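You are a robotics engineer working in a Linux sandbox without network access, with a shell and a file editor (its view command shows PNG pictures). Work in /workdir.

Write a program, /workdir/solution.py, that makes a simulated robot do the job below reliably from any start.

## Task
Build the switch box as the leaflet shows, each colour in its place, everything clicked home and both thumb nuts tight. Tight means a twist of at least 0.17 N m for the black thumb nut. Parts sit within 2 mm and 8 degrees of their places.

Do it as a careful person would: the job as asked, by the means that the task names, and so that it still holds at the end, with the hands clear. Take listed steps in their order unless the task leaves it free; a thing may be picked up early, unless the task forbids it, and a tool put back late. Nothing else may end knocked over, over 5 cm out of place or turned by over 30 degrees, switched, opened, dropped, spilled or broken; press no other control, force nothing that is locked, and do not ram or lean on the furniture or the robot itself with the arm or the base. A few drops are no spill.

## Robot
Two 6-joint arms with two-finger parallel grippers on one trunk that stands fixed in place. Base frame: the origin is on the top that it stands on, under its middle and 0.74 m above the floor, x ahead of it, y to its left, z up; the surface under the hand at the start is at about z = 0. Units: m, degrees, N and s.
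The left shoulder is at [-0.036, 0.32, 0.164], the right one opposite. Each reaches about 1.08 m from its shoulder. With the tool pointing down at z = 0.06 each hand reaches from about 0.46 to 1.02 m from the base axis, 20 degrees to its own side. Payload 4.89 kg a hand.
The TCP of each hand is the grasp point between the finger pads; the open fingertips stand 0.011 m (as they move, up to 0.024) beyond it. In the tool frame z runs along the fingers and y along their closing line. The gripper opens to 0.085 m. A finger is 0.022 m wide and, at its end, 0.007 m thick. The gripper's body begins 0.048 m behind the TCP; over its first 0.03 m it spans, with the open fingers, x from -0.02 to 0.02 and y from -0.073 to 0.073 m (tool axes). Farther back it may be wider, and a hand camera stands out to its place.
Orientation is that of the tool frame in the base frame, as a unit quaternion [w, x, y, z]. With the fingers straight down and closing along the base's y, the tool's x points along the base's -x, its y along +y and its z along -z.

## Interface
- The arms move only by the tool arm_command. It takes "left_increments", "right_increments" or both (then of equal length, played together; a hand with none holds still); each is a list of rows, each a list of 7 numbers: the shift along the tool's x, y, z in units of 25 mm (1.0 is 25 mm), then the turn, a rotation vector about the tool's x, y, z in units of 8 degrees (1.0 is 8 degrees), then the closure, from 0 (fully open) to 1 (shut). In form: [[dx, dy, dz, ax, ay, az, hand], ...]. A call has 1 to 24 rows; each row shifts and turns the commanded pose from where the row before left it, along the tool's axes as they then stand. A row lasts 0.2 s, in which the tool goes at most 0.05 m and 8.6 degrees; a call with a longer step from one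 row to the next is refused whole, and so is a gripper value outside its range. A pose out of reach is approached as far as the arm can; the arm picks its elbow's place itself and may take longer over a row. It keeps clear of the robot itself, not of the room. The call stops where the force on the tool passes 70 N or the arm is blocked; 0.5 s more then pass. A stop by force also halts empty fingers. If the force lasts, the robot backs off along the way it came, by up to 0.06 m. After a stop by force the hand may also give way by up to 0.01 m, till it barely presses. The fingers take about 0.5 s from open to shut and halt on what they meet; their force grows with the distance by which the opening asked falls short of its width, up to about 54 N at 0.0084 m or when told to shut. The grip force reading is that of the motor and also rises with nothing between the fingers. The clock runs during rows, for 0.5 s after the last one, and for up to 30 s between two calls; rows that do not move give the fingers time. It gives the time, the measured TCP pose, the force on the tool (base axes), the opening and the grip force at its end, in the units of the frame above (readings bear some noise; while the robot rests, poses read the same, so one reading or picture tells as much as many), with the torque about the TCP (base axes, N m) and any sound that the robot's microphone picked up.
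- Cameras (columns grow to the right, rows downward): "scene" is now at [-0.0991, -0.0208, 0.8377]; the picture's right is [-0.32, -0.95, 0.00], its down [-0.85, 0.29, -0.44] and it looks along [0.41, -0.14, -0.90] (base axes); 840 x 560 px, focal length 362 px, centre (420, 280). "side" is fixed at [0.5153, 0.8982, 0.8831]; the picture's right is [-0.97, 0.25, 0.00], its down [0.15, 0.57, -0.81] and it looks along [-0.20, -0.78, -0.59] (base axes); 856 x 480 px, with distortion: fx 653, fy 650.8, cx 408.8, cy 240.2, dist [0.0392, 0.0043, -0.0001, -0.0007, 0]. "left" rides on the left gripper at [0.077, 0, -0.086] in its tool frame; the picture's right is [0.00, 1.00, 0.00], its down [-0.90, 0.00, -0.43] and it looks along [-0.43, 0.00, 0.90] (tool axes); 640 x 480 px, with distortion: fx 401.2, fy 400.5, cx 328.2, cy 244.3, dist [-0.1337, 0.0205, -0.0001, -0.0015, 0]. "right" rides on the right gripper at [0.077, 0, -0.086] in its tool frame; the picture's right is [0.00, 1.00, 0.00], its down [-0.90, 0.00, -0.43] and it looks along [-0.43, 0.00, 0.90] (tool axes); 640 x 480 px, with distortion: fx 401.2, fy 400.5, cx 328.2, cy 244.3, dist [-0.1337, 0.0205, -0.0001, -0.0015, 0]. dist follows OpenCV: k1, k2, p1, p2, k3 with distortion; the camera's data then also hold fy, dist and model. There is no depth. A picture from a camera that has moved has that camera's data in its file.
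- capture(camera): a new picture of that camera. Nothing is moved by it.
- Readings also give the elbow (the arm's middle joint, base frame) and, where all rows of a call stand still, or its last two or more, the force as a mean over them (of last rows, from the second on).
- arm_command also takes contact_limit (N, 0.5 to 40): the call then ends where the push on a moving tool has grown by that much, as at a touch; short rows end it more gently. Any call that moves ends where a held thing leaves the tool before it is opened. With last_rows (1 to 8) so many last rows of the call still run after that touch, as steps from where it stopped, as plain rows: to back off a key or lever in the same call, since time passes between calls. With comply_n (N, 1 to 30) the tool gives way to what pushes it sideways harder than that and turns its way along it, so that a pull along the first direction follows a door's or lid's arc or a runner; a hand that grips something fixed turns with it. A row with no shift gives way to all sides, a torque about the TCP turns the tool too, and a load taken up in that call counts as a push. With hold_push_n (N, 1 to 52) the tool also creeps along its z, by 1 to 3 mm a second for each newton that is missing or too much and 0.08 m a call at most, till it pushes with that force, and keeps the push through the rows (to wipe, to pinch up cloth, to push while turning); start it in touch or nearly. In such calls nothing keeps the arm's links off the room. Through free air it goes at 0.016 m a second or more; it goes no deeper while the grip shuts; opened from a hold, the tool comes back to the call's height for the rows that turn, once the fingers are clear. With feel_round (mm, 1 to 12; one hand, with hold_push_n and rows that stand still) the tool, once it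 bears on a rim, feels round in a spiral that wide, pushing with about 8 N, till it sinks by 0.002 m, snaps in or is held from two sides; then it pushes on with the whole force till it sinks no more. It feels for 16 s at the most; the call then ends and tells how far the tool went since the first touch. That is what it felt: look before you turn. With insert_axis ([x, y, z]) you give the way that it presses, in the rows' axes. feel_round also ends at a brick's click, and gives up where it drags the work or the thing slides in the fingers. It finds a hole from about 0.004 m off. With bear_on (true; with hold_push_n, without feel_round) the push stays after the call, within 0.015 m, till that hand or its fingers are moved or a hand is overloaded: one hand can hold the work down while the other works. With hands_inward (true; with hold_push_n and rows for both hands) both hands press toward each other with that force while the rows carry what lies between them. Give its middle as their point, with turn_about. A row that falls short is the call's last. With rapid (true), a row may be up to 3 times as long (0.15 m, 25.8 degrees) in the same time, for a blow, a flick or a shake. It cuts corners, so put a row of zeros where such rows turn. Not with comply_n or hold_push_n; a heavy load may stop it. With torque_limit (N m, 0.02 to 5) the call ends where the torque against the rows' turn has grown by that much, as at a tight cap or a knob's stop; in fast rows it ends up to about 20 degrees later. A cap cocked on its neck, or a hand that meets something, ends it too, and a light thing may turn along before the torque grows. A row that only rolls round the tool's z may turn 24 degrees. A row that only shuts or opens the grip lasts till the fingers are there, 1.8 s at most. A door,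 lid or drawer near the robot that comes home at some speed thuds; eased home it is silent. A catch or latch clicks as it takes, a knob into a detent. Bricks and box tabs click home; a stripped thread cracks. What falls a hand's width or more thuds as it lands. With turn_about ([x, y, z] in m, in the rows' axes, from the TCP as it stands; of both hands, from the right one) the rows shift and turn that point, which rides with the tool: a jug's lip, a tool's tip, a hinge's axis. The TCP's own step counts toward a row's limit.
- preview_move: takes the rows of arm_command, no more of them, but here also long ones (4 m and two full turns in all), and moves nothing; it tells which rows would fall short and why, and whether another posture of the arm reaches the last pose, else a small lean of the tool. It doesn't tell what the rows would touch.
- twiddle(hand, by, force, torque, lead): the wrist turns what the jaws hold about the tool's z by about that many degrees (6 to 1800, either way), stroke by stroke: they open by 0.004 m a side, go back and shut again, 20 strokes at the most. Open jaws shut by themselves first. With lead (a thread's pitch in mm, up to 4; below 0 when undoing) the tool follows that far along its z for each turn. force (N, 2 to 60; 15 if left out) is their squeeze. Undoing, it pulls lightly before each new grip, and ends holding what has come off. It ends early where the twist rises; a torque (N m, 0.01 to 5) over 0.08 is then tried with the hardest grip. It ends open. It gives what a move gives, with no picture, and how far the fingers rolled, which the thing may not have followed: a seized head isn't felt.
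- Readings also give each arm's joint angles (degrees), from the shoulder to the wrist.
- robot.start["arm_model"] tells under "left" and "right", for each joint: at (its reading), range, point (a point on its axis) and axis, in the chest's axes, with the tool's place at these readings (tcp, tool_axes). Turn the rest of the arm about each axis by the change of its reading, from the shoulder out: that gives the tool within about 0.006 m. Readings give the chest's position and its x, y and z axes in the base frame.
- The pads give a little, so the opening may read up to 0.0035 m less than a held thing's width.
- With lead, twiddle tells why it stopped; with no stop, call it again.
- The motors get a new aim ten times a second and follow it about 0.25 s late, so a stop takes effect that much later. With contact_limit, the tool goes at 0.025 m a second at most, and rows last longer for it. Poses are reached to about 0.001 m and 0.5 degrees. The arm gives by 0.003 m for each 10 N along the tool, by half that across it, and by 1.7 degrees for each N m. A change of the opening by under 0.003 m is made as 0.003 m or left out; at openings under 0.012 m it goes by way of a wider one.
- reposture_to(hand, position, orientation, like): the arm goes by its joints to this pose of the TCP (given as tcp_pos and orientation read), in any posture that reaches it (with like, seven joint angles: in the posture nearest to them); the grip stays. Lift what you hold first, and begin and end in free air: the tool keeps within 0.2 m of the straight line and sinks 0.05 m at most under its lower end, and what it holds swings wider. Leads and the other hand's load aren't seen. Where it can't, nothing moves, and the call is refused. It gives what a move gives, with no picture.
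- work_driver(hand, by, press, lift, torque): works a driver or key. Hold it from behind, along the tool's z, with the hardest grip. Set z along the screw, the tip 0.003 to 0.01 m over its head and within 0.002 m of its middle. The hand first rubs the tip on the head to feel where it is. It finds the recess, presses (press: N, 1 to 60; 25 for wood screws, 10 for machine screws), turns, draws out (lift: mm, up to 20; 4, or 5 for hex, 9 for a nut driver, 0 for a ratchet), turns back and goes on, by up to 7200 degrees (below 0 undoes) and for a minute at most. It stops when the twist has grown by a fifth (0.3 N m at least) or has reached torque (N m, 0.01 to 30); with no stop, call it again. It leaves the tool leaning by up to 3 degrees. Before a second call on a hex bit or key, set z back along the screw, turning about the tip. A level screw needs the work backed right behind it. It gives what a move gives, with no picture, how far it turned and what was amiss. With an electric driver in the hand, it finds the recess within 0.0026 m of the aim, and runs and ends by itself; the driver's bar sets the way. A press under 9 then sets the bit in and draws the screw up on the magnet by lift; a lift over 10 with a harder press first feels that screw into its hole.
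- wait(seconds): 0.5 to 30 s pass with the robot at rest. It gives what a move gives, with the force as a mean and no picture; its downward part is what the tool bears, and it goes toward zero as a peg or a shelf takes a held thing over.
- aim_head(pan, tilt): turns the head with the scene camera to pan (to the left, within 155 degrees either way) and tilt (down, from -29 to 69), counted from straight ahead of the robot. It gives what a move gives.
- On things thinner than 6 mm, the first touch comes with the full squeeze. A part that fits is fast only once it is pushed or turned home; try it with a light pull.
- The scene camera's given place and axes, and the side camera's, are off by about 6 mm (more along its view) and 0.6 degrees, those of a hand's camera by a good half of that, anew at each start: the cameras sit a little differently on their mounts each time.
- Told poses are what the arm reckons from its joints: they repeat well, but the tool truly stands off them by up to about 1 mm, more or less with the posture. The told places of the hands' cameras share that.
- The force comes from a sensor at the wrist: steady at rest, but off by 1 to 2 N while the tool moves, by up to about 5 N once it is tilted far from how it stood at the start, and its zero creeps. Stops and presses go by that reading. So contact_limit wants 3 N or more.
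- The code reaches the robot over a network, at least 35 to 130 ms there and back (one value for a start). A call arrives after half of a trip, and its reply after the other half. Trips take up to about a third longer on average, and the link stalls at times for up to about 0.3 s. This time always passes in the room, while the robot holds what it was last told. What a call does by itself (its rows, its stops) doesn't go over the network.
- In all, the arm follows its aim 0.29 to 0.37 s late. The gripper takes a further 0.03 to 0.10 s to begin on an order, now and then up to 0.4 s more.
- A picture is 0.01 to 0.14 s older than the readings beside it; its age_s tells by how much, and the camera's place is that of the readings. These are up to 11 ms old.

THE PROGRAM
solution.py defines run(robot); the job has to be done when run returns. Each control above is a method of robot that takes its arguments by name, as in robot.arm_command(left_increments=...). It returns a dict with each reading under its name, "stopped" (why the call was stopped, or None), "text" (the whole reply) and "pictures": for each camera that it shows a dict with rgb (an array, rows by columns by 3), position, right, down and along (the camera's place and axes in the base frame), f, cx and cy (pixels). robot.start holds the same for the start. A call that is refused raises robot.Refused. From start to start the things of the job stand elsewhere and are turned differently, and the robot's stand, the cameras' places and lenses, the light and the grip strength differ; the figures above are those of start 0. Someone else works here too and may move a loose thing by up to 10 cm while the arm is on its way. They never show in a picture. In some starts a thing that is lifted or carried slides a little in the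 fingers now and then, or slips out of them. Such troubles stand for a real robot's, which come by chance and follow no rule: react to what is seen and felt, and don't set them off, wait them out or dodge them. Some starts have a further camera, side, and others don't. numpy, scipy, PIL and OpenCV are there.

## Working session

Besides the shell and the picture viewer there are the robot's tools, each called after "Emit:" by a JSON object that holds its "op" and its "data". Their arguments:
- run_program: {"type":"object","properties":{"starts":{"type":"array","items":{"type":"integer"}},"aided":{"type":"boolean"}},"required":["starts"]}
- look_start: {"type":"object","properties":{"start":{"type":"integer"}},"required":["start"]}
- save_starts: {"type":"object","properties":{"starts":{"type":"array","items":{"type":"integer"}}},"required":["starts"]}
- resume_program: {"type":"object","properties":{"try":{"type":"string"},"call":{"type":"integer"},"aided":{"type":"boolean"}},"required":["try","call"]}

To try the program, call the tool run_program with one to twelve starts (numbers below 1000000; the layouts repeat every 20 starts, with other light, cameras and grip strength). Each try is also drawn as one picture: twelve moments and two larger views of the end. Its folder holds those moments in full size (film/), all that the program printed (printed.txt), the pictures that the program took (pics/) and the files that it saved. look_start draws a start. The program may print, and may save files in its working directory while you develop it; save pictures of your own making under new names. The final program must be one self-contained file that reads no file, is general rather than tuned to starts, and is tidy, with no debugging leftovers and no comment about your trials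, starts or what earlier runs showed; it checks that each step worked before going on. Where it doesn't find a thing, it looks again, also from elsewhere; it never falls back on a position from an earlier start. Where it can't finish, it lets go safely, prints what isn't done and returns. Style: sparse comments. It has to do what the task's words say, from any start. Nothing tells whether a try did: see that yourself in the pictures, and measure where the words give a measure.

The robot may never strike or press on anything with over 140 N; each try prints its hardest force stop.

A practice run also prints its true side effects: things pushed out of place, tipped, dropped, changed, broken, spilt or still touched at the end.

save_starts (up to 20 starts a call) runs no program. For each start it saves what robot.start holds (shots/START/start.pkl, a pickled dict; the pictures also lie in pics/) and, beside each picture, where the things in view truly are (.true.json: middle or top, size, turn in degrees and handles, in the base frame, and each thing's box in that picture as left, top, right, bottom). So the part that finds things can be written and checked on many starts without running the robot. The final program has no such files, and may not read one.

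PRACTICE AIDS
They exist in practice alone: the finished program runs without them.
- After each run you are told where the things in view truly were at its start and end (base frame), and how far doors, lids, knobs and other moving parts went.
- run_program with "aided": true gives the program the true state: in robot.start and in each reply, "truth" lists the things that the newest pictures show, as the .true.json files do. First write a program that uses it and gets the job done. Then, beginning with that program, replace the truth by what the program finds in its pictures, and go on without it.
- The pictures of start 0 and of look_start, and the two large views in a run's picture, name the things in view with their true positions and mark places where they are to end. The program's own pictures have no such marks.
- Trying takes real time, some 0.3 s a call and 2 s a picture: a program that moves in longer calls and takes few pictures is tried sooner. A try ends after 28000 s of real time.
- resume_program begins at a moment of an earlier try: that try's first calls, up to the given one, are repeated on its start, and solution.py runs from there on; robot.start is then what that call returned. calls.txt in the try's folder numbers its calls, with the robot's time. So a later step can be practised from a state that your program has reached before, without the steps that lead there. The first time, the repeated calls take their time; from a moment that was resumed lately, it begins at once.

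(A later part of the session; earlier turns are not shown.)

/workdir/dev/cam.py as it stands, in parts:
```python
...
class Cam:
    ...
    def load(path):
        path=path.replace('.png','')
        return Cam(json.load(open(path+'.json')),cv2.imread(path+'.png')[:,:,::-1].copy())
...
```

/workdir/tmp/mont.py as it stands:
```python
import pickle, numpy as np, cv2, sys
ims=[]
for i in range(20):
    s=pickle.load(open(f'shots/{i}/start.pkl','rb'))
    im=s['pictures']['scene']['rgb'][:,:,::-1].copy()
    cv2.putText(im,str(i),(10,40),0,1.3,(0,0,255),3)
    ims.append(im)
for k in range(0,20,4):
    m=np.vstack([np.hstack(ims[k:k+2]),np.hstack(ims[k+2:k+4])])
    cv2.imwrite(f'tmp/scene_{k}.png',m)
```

```bash
cd /workdir; ls; ls dev runs; cat dev/base1.py; cat dev/exp1.py
```

```text
dev
pics
runs
shots
solution.py
start0
tmp
dev:
ba.py
base0.py
base1.py
cam.py
exp1.py
last.sh
meas.py
mont.py

runs:
002_start14
003_start14
004_start14
005_start14
006_start14
007_start14
008_start14
009_start14
010_start14
011_start14
012_start14
013_start14
import numpy as np, cv2, pickle, os, sys, time
from scipy.spatial.transform import Rotation as Rot
np.set_printoptions(precision=4,suppress=True,linewidth=160)
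def unit(v):
    v=np.asarray(v,float); return v/np.linalg.norm(v)
def quat_R(q): return Rot.from_quat([q[1],q[2],q[3],q[0]]).as_matrix()
def R_quat(R):
    q=Rot.from_matrix(R).as_quat(); return [q[3],q[0],q[1],q[2]]
def rot(axis,deg): return Rot.from_rotvec(unit(axis)*np.radians(deg)).as_matrix()
DOWN=np.diag([-1.,1,-1]); X,Y,Z=np.eye(3)
def down(yaw=0,pitch=0,roll=0):
    return rot(Z,yaw)@rot(X,roll)@rot(Y,-pitch)@DOWN
CAM=np.array([0.077,0,-0.086]); CAM_ALONG=unit([-0.43,0,0.903])
W_=[0,.0041,.0078,.0129,.0166,.0207,.0255,.0337,.0429,.057,.0851]
def closure(w): return float(np.clip(1-w/0.085,0,1))
def tip(w): return float(np.interp(w,[0,.013,.0207,.0255,.0337,.0429,.057,.085],[.0246,.0246,.0243,.024,.0234,.0223,.0199,.0111]))
LOG=[]
class Arm:
    def __init__(s,bot,h):
        s.b=bot;s.h=h;s.p,s.R=s.pose();s.c=0.
    def pose(s):
        return np.array(s.b.last[s.h+'_tcp_pos']),quat_R(s.b.last[s.h+'_orientation'])
    def get(s,k): return s.b.last[s.h+'_'+k]
    def err(s,p=None,R=None):
        p1,R1=s.pose(); p=s.p if p is None else p; R=s.R if R is None else R
        return ((p1-p)*1000).round(2),np.degrees(Rot.from_matrix(R1@R.T).as_rotvec()).round(2)
    def rows(s,p1,R1=None,step=0.04,turn=7.5):
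        p1=np.asarray(p1,float);R1=s.R if R1 is None else R1
        rv=Rot.from_matrix(s.R.T@R1).as_rotvec()
        n=max(1,int(np.ceil(max(np.linalg.norm(p1-s.p)/step,np.degrees(np.linalg.norm(rv))/turn)-1e-6)))
        out=[];R=s.R
        for i in range(n):
            d=R.T@(p1-s.p)/n
            out.append([*(d/0.025),*(np.degrees(rv)/n/8),s.c])
            R=R@Rot.from_rotvec(rv/n).as_matrix()
        s.p,s.R=p1.copy(),R1.copy()
        return [[float(x) for x in r] for r in out]
    def still(s,n=1): return [[0.]*6+[s.c]]*n
    def cmd(s,rows,**kw):
        for i in range(0,len(rows),24):
            s.b.last=s.b.r.arm_command(**{s.h+'_increments':rows[i:i+24]},**kw)
            if s.b.last['stopped']:
                print('STOP',s.b.last['stopped'][:110]); s.p=s.pose()[0]; break
        if 'hold_push_n' in kw: s.p=s.pose()[0]
        return s.b.last
    def move(s,p,R=None,w=None,step=0.04,turn=7.5,**kw):
        if w is not None: s.c=closure(w)
        return s.cmd(s.rows(p,R,step,turn),**kw)
    def grip(s,w):
        s.c=closure(w); s.cmd(s.still(1)); return s.get('grip_width'),s.get('finger_force')
    def look(s,target,dist,R):
        s.cmd(s.rows(np.asarray(target)-R@(CAM_ALONG*dist+CAM),R)+s.still(2)); return s.snap()
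    def snap(s,tag=''):
        r=s.b.r.capture(camera=s.h); d=dict(r['pictures'][s.h]); d.update(hand=s.h,tag=tag,tcp=s.pose(),width=s.get('grip_width'),truth=r.get('truth'))
        LOG.append(d); return d
class Bot:
    def __init__(s,robot):
        s.r=robot; s.last=robot.start; s.L=Arm(s,'left'); s.R=Arm(s,'right')
    def extra(s):
        return [l for l in s.last['text'].split('\n') if not l.startswith(('left_','right_','chest','head','clock','left joints','right joints'))]
def save(): pickle.dump(LOG,open('log.pkl','wb'))
def frame(R,p):
    T=np.eye(4);T[:3,:3]=R;T[:3,3]=p;return T
inv=np.linalg.inv
def axes(y,z):
    z=unit(z);x=unit(np.cross(y,z));return np.c_[x,np.cross(z,x),z]
def truth(b,name):
    for t in b.last.get('truth') or []:
        if t['name']==name: return t
def show(b,name):
    t=truth(b,name); print('   truth',name,t and (t['centre'],t['yaw'],t['tilt']))
def lying(t,mid,relay=False):
    a=np.radians(t['yaw']+(90 if relay else 0)); d=np.array([np.cos(a),np.sin(a),0]); tl=np.radians(90-t['tilt'])
    zp=-d*np.cos(tl)+Z*np.sin(tl)
    if relay: xp=np.cross(d,Z); R=np.c_[xp,np.cross(zp,xp),zp]
    else: R=axes(np.cross(zp,Z),zp)
    return frame(R,np.array(t['centre'])-zp*mid),d
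def tool(a): 
    p,R=a.pose(); return frame(R,p)
def goto(a,T,back=0,**k): return a.move(T[:3,3]-T[:3,2]*back,T[:3,:3],**k)
def pick(b,A,T,d,edge,width,gap,squeeze=.006,side=None):
    x=-d if (side is None and d[0]>0) or side==1 else d
    R=np.c_[x,np.cross(-Z,x),-Z]
    p=T[:3,3]-d*(edge-.011); p[2]=tip(width)+gap
    A.move(p+[0,0,.12],R,w=width+.009); A.move(p+[0,0,.02],R)
    A.move(p,R,step=.007); print('pick err',A.err(),'grip',A.grip(width-squeeze),A.get('wrist_force'))
    held=inv(tool(A))@T
    A.move(p+[0,0,.12]); print('lifted',A.get('grip_width'),A.get('finger_force'))
    return held
def hand(b,A,B,held,tipz,width,parallel,squeeze=.009,H=np.array([.3,-.08,.16])):
    s=1 if B.h=='left' else -1
    zB=unit([0,-s,-1]); zA=unit([0,s,-1])
    # part orientation: head toward B, A's z toward zA
    zp=-zB; za=held[:3,:3].T@Z
    Rp=axes(zA,zp)@axes(za,Z).T
    Tp=frame(Rp,H); TA=Tp@inv(held)
    yA=TA[:3,1]
    if parallel: RB=axes(np.cross(zB,zA),zB)
    else:
        RB=axes(np.cross(zB,yA),zB)
        if RB[0,0]>0: RB=RB@rot(Z,180)
    goto(B,frame(RB,H-zB*(tipz+tip(width))),.12,w=width+.01)
    goto(A,TA); A.cmd(A.still(2))
    Tp=tool(A)@held
    TB=frame(RB,Tp[:3,3]-zB*(tipz+tip(width)))
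    goto(B,TB,.03); B.snap('pre'); A.snap('pre')
    goto(B,TB,step=.008); print('B err',B.err(),B.get('wrist_force'),A.get('wrist_force')); B.snap('at')
    print('B grip',B.grip(max(width-squeeze,0)),B.get('wrist_force'),A.get('wrist_force'))
    heldB=inv(tool(B))@tool(A)@held
    A.grip(A.get('grip_width')+.012); print('released',B.get('grip_width'),B.get('finger_force'),B.get('wrist_force'))
    A.move(A.p-A.R[:,2]*.06); B.snap('held')
    print('heldB',heldB[:3,3]*1000,heldB[:3,:3].round(3).tolist())
    return heldB
def tool_for(held,seat,flip=False):
    T=seat@frame(rot(Z,180*flip),[0,0,0])@inv(held); return T
CH=frame(rot(Z,-90),[.305,.14,0])
def seat(x,y,z): return CH@frame(np.eye(3),[x,y,z])
def report(b,B,tag,z0=0): print(tag,(B.pose()[0]*1000).round(1),B.get('wrist_force'),B.get('moment'),B.get('grip_width'),b.last['clock'],b.extra())
def report(b,B,tag): print(tag,(B.pose()[0]*1000).round(1),B.get('wrist_force'),B.get('grip_width'),[e[:90] for e in b.extra() if not e.startswith('stopped')])
def chassis(b):
    t=truth(b,'steel chassis'); print('chassis',t['centre'],t['yaw'])
    return frame(rot(Z,t['yaw']),[*t['centre'][:2],0])
def steps(b,B,n,d,lim,tag):
    out=[]
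    for k in range(n):
        B.move(B.p-[0,0,d]); f=B.get('wrist_force'); out.append(f"{B.pose()[0][2]*1000:.1f}:{f[2]:.0f}"+''.join(b.extra()))
        if f[2]>lim: break
    print(tag,' '.join(out)); B.p=B.p; return
def unload(b,B):
    p=B.pose()[0]; B.move([p[0],p[1],p[2]])
def insert(b,B,hb,loc,pin,name,push=25,flips=(0,1),spin=0,r=1.5,lim=28,hold=None):
    B.move([.33,.1,.2],down(0)); B.snap(); S=chassis(b)@frame(rot(Z,spin),loc)
    T=max((tool_for(hb,S,f) for f in flips),key=lambda T:-T[0,0]+.1*T[1,0])
    goto(B,T,.09); goto(B,T,pin+.004); B.snap('above'); print('home at',(T[:3,3]*1000).round(1)); report(b,B,'above')
    B.cmd(B.rows(T[:3,3]+[0,0,(hold or 0)],step=.001),contact_limit=3); report(b,B,'touch')
    B.cmd(B.still(3),hold_push_n=push,feel_round=r); report(b,B,'feel'); B.snap(); show(b,name)
    return T
def press(b,B,T,top,name,w=0.,lim=48):
    B.grip(B.get('grip_width')+.005); B.move(B.p+[0,0,.03]); B.snap(); show(b,name)
    B.grip(w+.0015)
    B.cmd(B.rows([*B.p[:2],top+tip(0)-.002],step=.002),contact_limit=3); report(b,B,'ontop'); print('expect',(top+tip(0))*1000)
    steps(b,B,14,.002,lim,'press'); B.move(B.p+[0,0,.06]); B.snap(); show(b,name)
```

```bash
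cd /workdir; cat dev/cam.py; cat dev/ba.py; cat dev/meas.py; cat dev/mont.py; cat dev/last.sh; ls shots/0 shots/0/pics; cat shots/0/pics/*scene*.true.json | head -80
```

```text
import json, numpy as np, cv2
class Cam:
    def __init__(s,d,rgb=None):
        s.p=np.array(d['position'],float)
        R=np.array([d['right'],d['down'],d['along']],float).T
        u,_,vt=np.linalg.svd(R); s.R=u@vt
        s.K=np.array([[d['f'],0,d['cx']],[0,d.get('fy',d['f']),d['cy']],[0,0,1.]])
        s.dist=np.array(d.get('dist',[0]*5),float); s.rgb=rgb
    @staticmethod
    def load(path):
        path=path.replace('.png','')
        return Cam(json.load(open(path+'.json')),cv2.imread(path+'.png')[:,:,::-1].copy())
    def proj(s,P):
        P=np.asarray(P,float); q=(P.reshape(-1,3)-s.p)@s.R
        uv=cv2.projectPoints(q,np.zeros(3),np.zeros(3),s.K,s.dist)[0].reshape(P.shape[:-1]+(2,))
        return uv
    def ray(s,uv):
        uv=np.asarray(uv,float)
        n=cv2.undistortPointsIter(uv.reshape(-1,1,2),s.K,s.dist,None,None,(3,30,1e-9)).reshape(-1,2)
        d=np.c_[n,np.ones(len(n))]@s.R.T
        return (d/np.linalg.norm(d,axis=1)[:,None]).reshape(uv.shape[:-1]+(3,))
    def at(s,uv,z):
        d=s.ray(uv); return s.p+d*((z-s.p[2])/d[...,2])[...,None]
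    def ortho(s,o,ex,ey,w,h,res):
        # o centre; ex picture right; ey picture down
        u=(np.arange(int(w/res))+.5)*res-w/2; v=(np.arange(int(h/res))+.5)*res-h/2
        P=np.array(o)+u[None,:,None]*np.array(ex)+v[:,None,None]*np.array(ey)
        q=(P-s.p)@s.R; x=q[...,0]/q[...,2]; y=q[...,1]/q[...,2]; r2=x*x+y*y
        k1,k2,p1,p2,k3=s.dist; f=1+k1*r2+k2*r2*r2+k3*r2**3
        X=x*f+2*p1*x*y+p2*(r2+2*x*x); Y=y*f+p1*(r2+2*y*y)+2*p2*x*y
        return cv2.remap(s.rgb,(X*s.K[0,0]+s.K[0,2]).astype('f4'),(Y*s.K[1,1]+s.K[1,2]).astype('f4'),cv2.INTER_CUBIC)
def tri(cs,uvs):
    A=np.zeros((3,3));b=np.zeros(3)
    for c,uv in zip(cs,uvs):
        d=c.ray(uv);M=np.eye(3)-np.outer(d,d);A+=M;b+=M@c.p
    return np.linalg.solve(A,b)
import sys,pickle; sys.path.insert(0,'/workdir/dev')
from cam import *
from scipy.spatial.transform import Rotation as Rot
from scipy.optimize import least_squares
np.set_printoptions(precision=4,suppress=True,linewidth=160)
def fix(d,x):
    c=Cam(d,d['rgb']); c.p=c.p+c.R@x[:3]; c.R=c.R@Rot.from_rotvec(x[3:6]).as_matrix(); return c
def ba(L):
    sift=cv2.SIFT_create(contrastThreshold=0.02)
    m=np.full((480,640),255,np.uint8); m[295:,:210]=0; m[295:,450:]=0
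    F=[sift.detectAndCompute(cv2.resize(cv2.cvtColor(d['rgb'],cv2.COLOR_RGB2GRAY),None,fx=2,fy=2,interpolation=cv2.INTER_CUBIC),cv2.resize(m,None,fx=2,fy=2)) for d in L]
    cs=[Cam(d) for d in L]
    rays=[c.ray((np.array([k.pt for k in f[0]])-0.25+0.5)/2-0.5)@c.R for c,f in zip(cs,F)]
    bf=cv2.BFMatcher(); I=[];J=[];A=[];B=[]
    for i in range(len(L)):
        for j in range(i):
            for a,b in bf.knnMatch(F[i][1],F[j][1],k=2):
                if a.distance<0.65*b.distance: I.append(i);J.append(j);A.append(rays[i][a.queryIdx]);B.append(rays[j][a.trainIdx])
    I,J,A,B=map(np.array,(I,J,A,B))
    Ps=np.array([c.p for c in cs]);Rs=np.array([c.R for c in cs]); n=len(L)
    def gap(x):
        P=Ps+Rs@x[:3]+x[6:6+3*n].reshape(-1,3); R=Rot.from_rotvec(x[6+3*n:].reshape(-1,3)).as_matrix()@Rs@Rot.from_rotvec(x[3:6]).as_matrix()
        a=np.einsum('nij,nj->ni',R[I],A);b=np.einsum('nij,nj->ni',R[J],B)
        nn=np.cross(a,b);s=np.linalg.norm(nn,axis=1)
        t=P[I]-P[J]; t=t/np.linalg.norm(t,axis=1)[:,None]
        return 0.3*np.sum(t*nn,1)/np.sqrt(np.sum(np.cross(t,a)**2+np.cross(t,b)**2,1)),s
    x=np.zeros(6+6*n); g,s=gap(x); ok=(abs(g)<0.01)&(s>0.1); I,J,A,B=I[ok],J[ok],A[ok],B[ok]
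    def res(x):
        g=gap(x)[0]/0.0003
        return np.r_[g/(1+g*g)**.25,x[6:6+3*n]/0.0002,x[6+3*n:]/0.0005]
    x=least_squares(res,x,x_scale=1e-3).x
    g,s=gap(x); ok=abs(g)<0.0008; I,J,A,B=I[ok],J[ok],A[ok],B[ok]
    r=least_squares(res,x,x_scale=1e-3); x=r.x
    print(len(I),'med gap mm',np.median(abs(gap(x)[0]))*1000,'t',x[:3]*1000,'r',np.degrees(x[3:6]),'view sd',x[6:6+3*n].std()*1000,np.degrees(x[6+3*n:].std()))
    print('  sd',np.sqrt(np.diag(np.linalg.inv(r.jac.T@r.jac)))[:6]*1000)
    return x[:6]
if __name__=='__main__':
    LOG=pickle.load(open(sys.argv[1]+'/log.pkl','rb')); out={}
    for h in ('left','right'):
        out[h]=ba([d for d in LOG if d['hand']==h and d['tag']==''])
        d=[d for d in LOG if d['hand']==h][0]; c=Cam(d); p,R=d['tcp']
        print(R.T@(c.p-p),R.T@c.R)
    pickle.dump(out,open(sys.argv[1]+'/ba.pkl','wb'))
import sys,pickle,glob; sys.path.insert(0,'/workdir/dev')
from cam import *
from scipy.spatial.transform import Rotation as Rot
np.set_printoptions(precision=2,suppress=True,linewidth=160)
X=pickle.load(open('/workdir/runs/006_start14/ba.pkl','rb'))
def ld(n,run='004_start14',h='left'):
    c=Cam.load(f'/workdir/runs/{run}/pics/{n:03d}_{h}'); x=X[h]
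    c.p=c.p+c.R@x[:3]; c.R=c.R@Rot.from_rotvec(x[3:6]).as_matrix(); return c
def grid(c,o,yaw,w,h,res,g=0.01,gam=0.7):
    a=np.radians(yaw); ex=np.array([np.cos(a),np.sin(a),0]); ey=np.array([np.sin(a),-np.cos(a),0])
    im=c.ortho(o,ex,ey,w,h,res)[:,:,::-1].copy(); im=(255*(im/255.)**gam).astype('u1')
    for k in range(-40,41):
        u=int(round((k*g+w/2)/res)); v=int(round((k*g+h/2)/res))
        L=12 if k%5 else 24
        cv2.line(im,(u,0),(u,L),(0,0,255),1); cv2.line(im,(0,v),(L,v),(0,0,255),1)
    return im
import sys, cv2, numpy as np
# usage: mont.py out cols scale [flip] [crop=x0,y0,x1,y1] files...
a=sys.argv[1:]; out,cols,sc=a[0],int(a[1]),float(a[2]); fs=a[3:]
flip=False; crop=None
while fs[0]=='flip' or fs[0].startswith('crop='):
    if fs[0]=='flip': flip=True
    else: crop=[int(x) for x in fs[0][5:].split(',')]
    fs=fs[1:]
ims=[]
for f in fs:
    im=cv2.imread(f)
    if crop: im=im[crop[1]:crop[3],crop[0]:crop[2]]
    if flip: im=im[::-1,::-1]
    im=cv2.resize(im,None,fx=sc,fy=sc,interpolation=cv2.INTER_CUBIC if sc>1 else cv2.INTER_AREA)
    cv2.putText(im,f.split('/')[-1][:-4],(3,14),0,0.5,(255,0,255),1)
    ims.append(im)
H=max(i.shape[0] for i in ims);W=max(i.shape[1] for i in ims)
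ims=[cv2.copyMakeBorder(i,0,H-i.shape[0],0,W-i.shape[1],0) for i in ims]
while len(ims)%cols: ims.append(np.zeros_like(ims[0]))
cv2.imwrite(out,np.vstack([np.hstack(ims[i:i+cols]) for i in range(0,len(ims),cols)]))
#!/bin/bash
# montage of the pictures of the newest run: last.sh cols scale [crop]
R=$(ls -d /workdir/runs/* | tail -1)
python3 /workdir/dev/mont.py /workdir/tmp/m.png $1 $2 $3 $(ls $R/pics/*.png | grep -v /000_)
shots/0:
pics
start.pkl

shots/0/pics:
000_left.json
000_left.png
000_left.true.json
000_right.json
000_right.png
000_right.true.json
000_scene.json
000_scene.png
000_scene.true.json
000_side.json
000_side.png
000_side.true.json
{"time_s": 0.0, "things": [{"name": "steel chassis", "centre": [0.348, -0.152, 0.036], "size": [0.25, 0.06, 0.072], "yaw": 95.0, "tilt": 0, "foot_top_z": [0.0, 0.072], "box": [360, 231, 457, 286]}, {"name": "grey cover", "centre": [0.208, 0.186, 0.028], "size": [0.22, 0.056, 0.056], "yaw": 56.0, "tilt": 0, "foot_top_z": [0.0, 0.056], "box": [232, 321, 340, 376]}, {"name": "brown blade fuse", "centre": [0.256, -0.612, 0.002], "size": [0.005, 0.019, 0.019], "yaw": -174.0, "tilt": 87, "foot_top_z": [-0.001, 0.005], "box": [577, 233, 586, 241]}, {"name": "blue blade fuse", "centre": [0.19, -0.147, 0.002], "size": [0.005, 0.019, 0.019], "yaw": -35.0, "tilt": 87, "foot_top_z": [-0.001, 0.005], "box": [424, 309, 432, 318]}, {"name": "yellow blade fuse", "centre": [0.275, -0.128, 0.002], "size": [0.005, 0.019, 0.019], "yaw": 130.0, "tilt": 87, "foot_top_z": [-0.001, 0.005], "box": [406, 281, 415, 290]}, {"name": "plug-in relay", "centre": [0.504, -0.44, 0.008], "size": [0.023, 0.015, 0.032], "yaw": -92.0, "tilt": 90, "foot_top_z": [0.0, 0.015], "box": [481, 179, 492, 191]}, {"name": "black thumb nut", "centre": [0.263, -0.336, 0.021],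 "size": [0.025, 0.025, 0.016], "yaw": -103.0, "tilt": 0, "foot_top_z": [0.013, 0.029], "box": [483, 256, 494, 266]}, {"name": "black thumb nut", "centre": [0.403, -0.574, 0.008], "size": [0.025, 0.025, 0.016], "yaw": -20.0, "tilt": 0, "foot_top_z": [0.0, 0.016]}, {"name": "panel voltmeter", "centre": [0.226, -0.518, 0.011], "size": [0.048, 0.029, 0.021], "yaw": 97.0, "tilt": 0, "foot_top_z": [0.0, 0.021]}, {"name": "red rocker switch", "centre": [0.422, -0.267, 0.007], "size": [0.015, 0.021, 0.028], "yaw": 27.0, "tilt": 84, "foot_top_z": [-0.002, 0.016], "box": [436, 218, 445, 228]}, {"name": "green rocker switch", "centre": [0.439, -0.495, 0.007], "size": [0.015, 0.021, 0.028], "yaw": 70.0, "tilt": 84, "foot_top_z": [-0.002, 0.016], "box": [508, 191, 518, 200]}, {"name": "yellow rocker switch", "centre": [0.184, -0.358, 0.007], "size": [0.015, 0.021, 0.028], "yaw": -17.0, "tilt": 84, "foot_top_z": [-0.002, 0.016], "box": [504, 283, 514, 294]}, {"name": "blue rocker switch", "centre": [0.228, -0.209, 0.007], "size": [0.015, 0.021, 0.028], "yaw": -36.0, "tilt": 84, "foot_top_z": [-0.002, 0.016], "box": [441, 287, 451, 297]}, {"name": "red pilot lamp", "centre": [0.26, -0.051, 0.006], "size": [0.013, 0.013, 0.028], "yaw": 26.0, "tilt": 84, "foot_top_z": [-0.002, 0.014], "box": [377, 295, 387, 304]}, {"name": "green pilot lamp", "centre": [0.573, -0.389, 0.006], "size": [0.013, 0.013, 0.028], "yaw": 137.0, "tilt": 84, "foot_top_z": [-0.002, 0.014], "box": [458, 167, 464, 176]}, {"name": "yellow pilot lamp", "centre": [0.432, -0.384, 0.006], "size": [0.013, 0.013, 0.028], "yaw": 122.0, "tilt": 84, "foot_top_z": [-0.002, 0.014], "box": [474, 204, 482, 214]}]}
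```

View /workdir/start0/pics/000_scene.png

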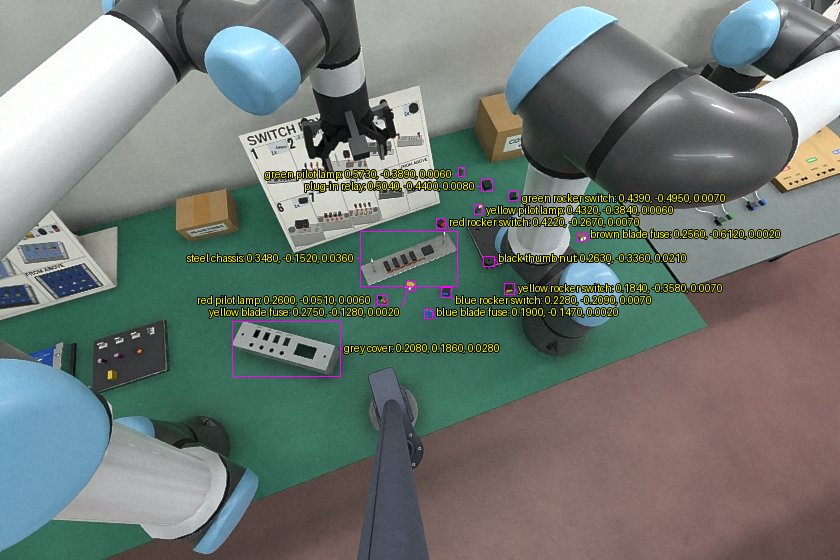

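```bash
cd /workdir; ls runs/004_start14/pics | grep png | tr '\n' ' '; python3 dev/mont.py tmp/m.png 4 0.55 $(for i in 0 1 2 3 4 5 6 7 8 9 10 11 12 13 14 15 16 17 18 19; do echo shots/$i/pics/000_scene.png; done); python3 -c "
import pickle
d=pickle.load(open('shots/0/start.pkl','rb'))
print(d.keys()); print(d['text']); print(d['arm_model'])
"
```

```text
000_left.png 000_right.png 000_scene.png 000_side.png 003_left.png 006_left.png 008_left.png 010_left.png 012_left.png 015_left.png 017_left.png 019_left.png 021_left.png 024_left.png 027_left.png 030_left.png 032_left.png 034_left.png 036_left.png 039_left.png 041_left.png 045_left.png 047_left.png 049_left.png 051_left.png 055_left.png 057_left.png 060_left.png 062_left.png 064_left.png 067_left.png 069_left.png 071_left.png 074_left.png 076_left.png 078_left.png 081_left.png 083_left.png 085_left.png 089_left.png dict_keys(['stopped', 'text', 'clock', 'left_tcp_pos', 'left_orientation', 'left_wrist_force', 'left_moment', 'left_grip_width', 'left_finger_force', 'left_joint angles', 'left_elbow', 'right_tcp_pos', 'right_orientation', 'right_wrist_force', 'right_moment', 'right_grip_width', 'right_finger_force', 'right_joint angles', 'right_elbow', 'chest position', 'chest axes', 'head pan, tilt', 'pictures', 'arm_model'])
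clock: 0.0
left_tcp_pos: [0.3812, -0.0741, 0.3549]
left_orientation: [0.0, 0.001, 1.0, 0.0]
left_wrist_force: [0.0, 0.0, 0.0]
left_moment: [0.0, 0.0, 0.0]
left_grip_width: 0.0853
left_finger_force: 0.1
left_joint angles: [43.8, 11.1, 0.0, 76.5, 87.7, 90.0, 43.8]
left_elbow: [0.114, 0.3579, 0.581]
right_tcp_pos: [0.2958, -0.7706, 0.2761]
right_orientation: [0.0, 0.0, 1.0, -0.001]
right_wrist_force: [0.0, 0.0, 0.0]
right_moment: [0.0, 0.0, 0.0]
right_grip_width: 0.0853
right_finger_force: 0.1
right_joint angles: [-74.6, -11.8, 0.0, 110.9, 99.2, 90.0, -74.5]
right_elbow: [0.0441, -0.3352, 0.5799]
chest position: [0.0, -0.0002, 0.1641]
chest axes: [[1.0, -0.0002, 0.0], [0.0002, 1.0, 0.0], [0.0, 0.0, 1.0]]
head pan, tilt: [-18.9, 64.1]
{'left': {'at': [43.84, 11.14, 0.0, 76.55, 87.69, 90.01, 43.77], 'range': [[-170.0, 170.0], [-95.0, 112.0], [0.0, 0.0], [2.0, 164.0], [-66.0, 273.0], [-170.0, 170.0], [-175.0, 175.0]], 'point': [[0.06, 0.42, 0.0], [-0.0356, 0.3205, 0.0], [-0.0356, 0.3205, 0.0], [0.1144, 0.3581, 0.417], [0.3969, 0.0868, 0.4329], [0.3089, -0.0048, 0.4329], [0.381, -0.0741, 0.3329]], 'axis': [[0.0, 0.0, -1.0], [0.6927, 0.7213, 0.0], [0.0, 0.0, 0.0], [0.6927, 0.7213, 0.0], [-0.6927, -0.7213, 0.0], [0.7213, -0.6927, 0.0001], [-0.0002, -0.0001, 1.0]], 'slides': [False, False, False, False, False, False, False], 'tcp': [0.3811, -0.074, 0.1908], 'tool_axes': [[-1.0, 0.0013, -0.0002], [0.0013, 1.0, 0.0001], [0.0002, 0.0001, -1.0]]}, 'right': {'at': [-74.55, -11.77, 0.0, 110.9, 99.21, 90.0, -74.52], 'range': [[-170.0, 170.0], [-95.0, 112.0], [0.0, 0.0], [2.0, 164.0], [-66.0, 273.0], [-170.0, 170.0], [-175.0, 175.0]], 'point': [[0.06, -0.42, 0.0], [0.193, -0.3832, 0.0], [0.193, -0.3832, 0.0], [0.0437, -0.3346, 0.4161], [0.1468, -0.7076, 0.3539], [0.2692, -0.6738, 0.3539],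 [0.2958, -0.7703, 0.254]], 'axis': [[0.0, 0.0, 1.0], [0.9639, 0.2664, 0.0], [0.0, 0.0, 0.0], [0.9639, 0.2664, 0.0], [-0.9639, -0.2664, 0.0], [-0.2664, 0.9639, -0.0012], [0.0004, -0.0012, -1.0]], 'slides': [False, False, False, False, False, False, False], 'tcp': [0.2959, -0.7705, 0.1119], 'tool_axes': [[-1.0, 0.0006, -0.0004], [0.0006, 1.0, -0.0012], [0.0004, -0.0012, -1.0]]}}
```

```bash
cd /workdir; R=runs/004_start14/pics; python3 dev/mont.py tmp/a.png 3 0.8 $R/003_left.png $R/008_left.png $R/015_left.png $R/021_left.png $R/030_left.png $R/036_left.png $R/045_left.png $R/055_left.png $R/062_left.png;  python3 dev/mont.py tmp/b.png 3 0.8 $R/067_left.png $R/071_left.png $R/076_left.png $R/081_left.png $R/085_left.png $R/089_left.png $R/000_left.png $R/000_right.png $R/000_side.png
```

```text
(no output)
```

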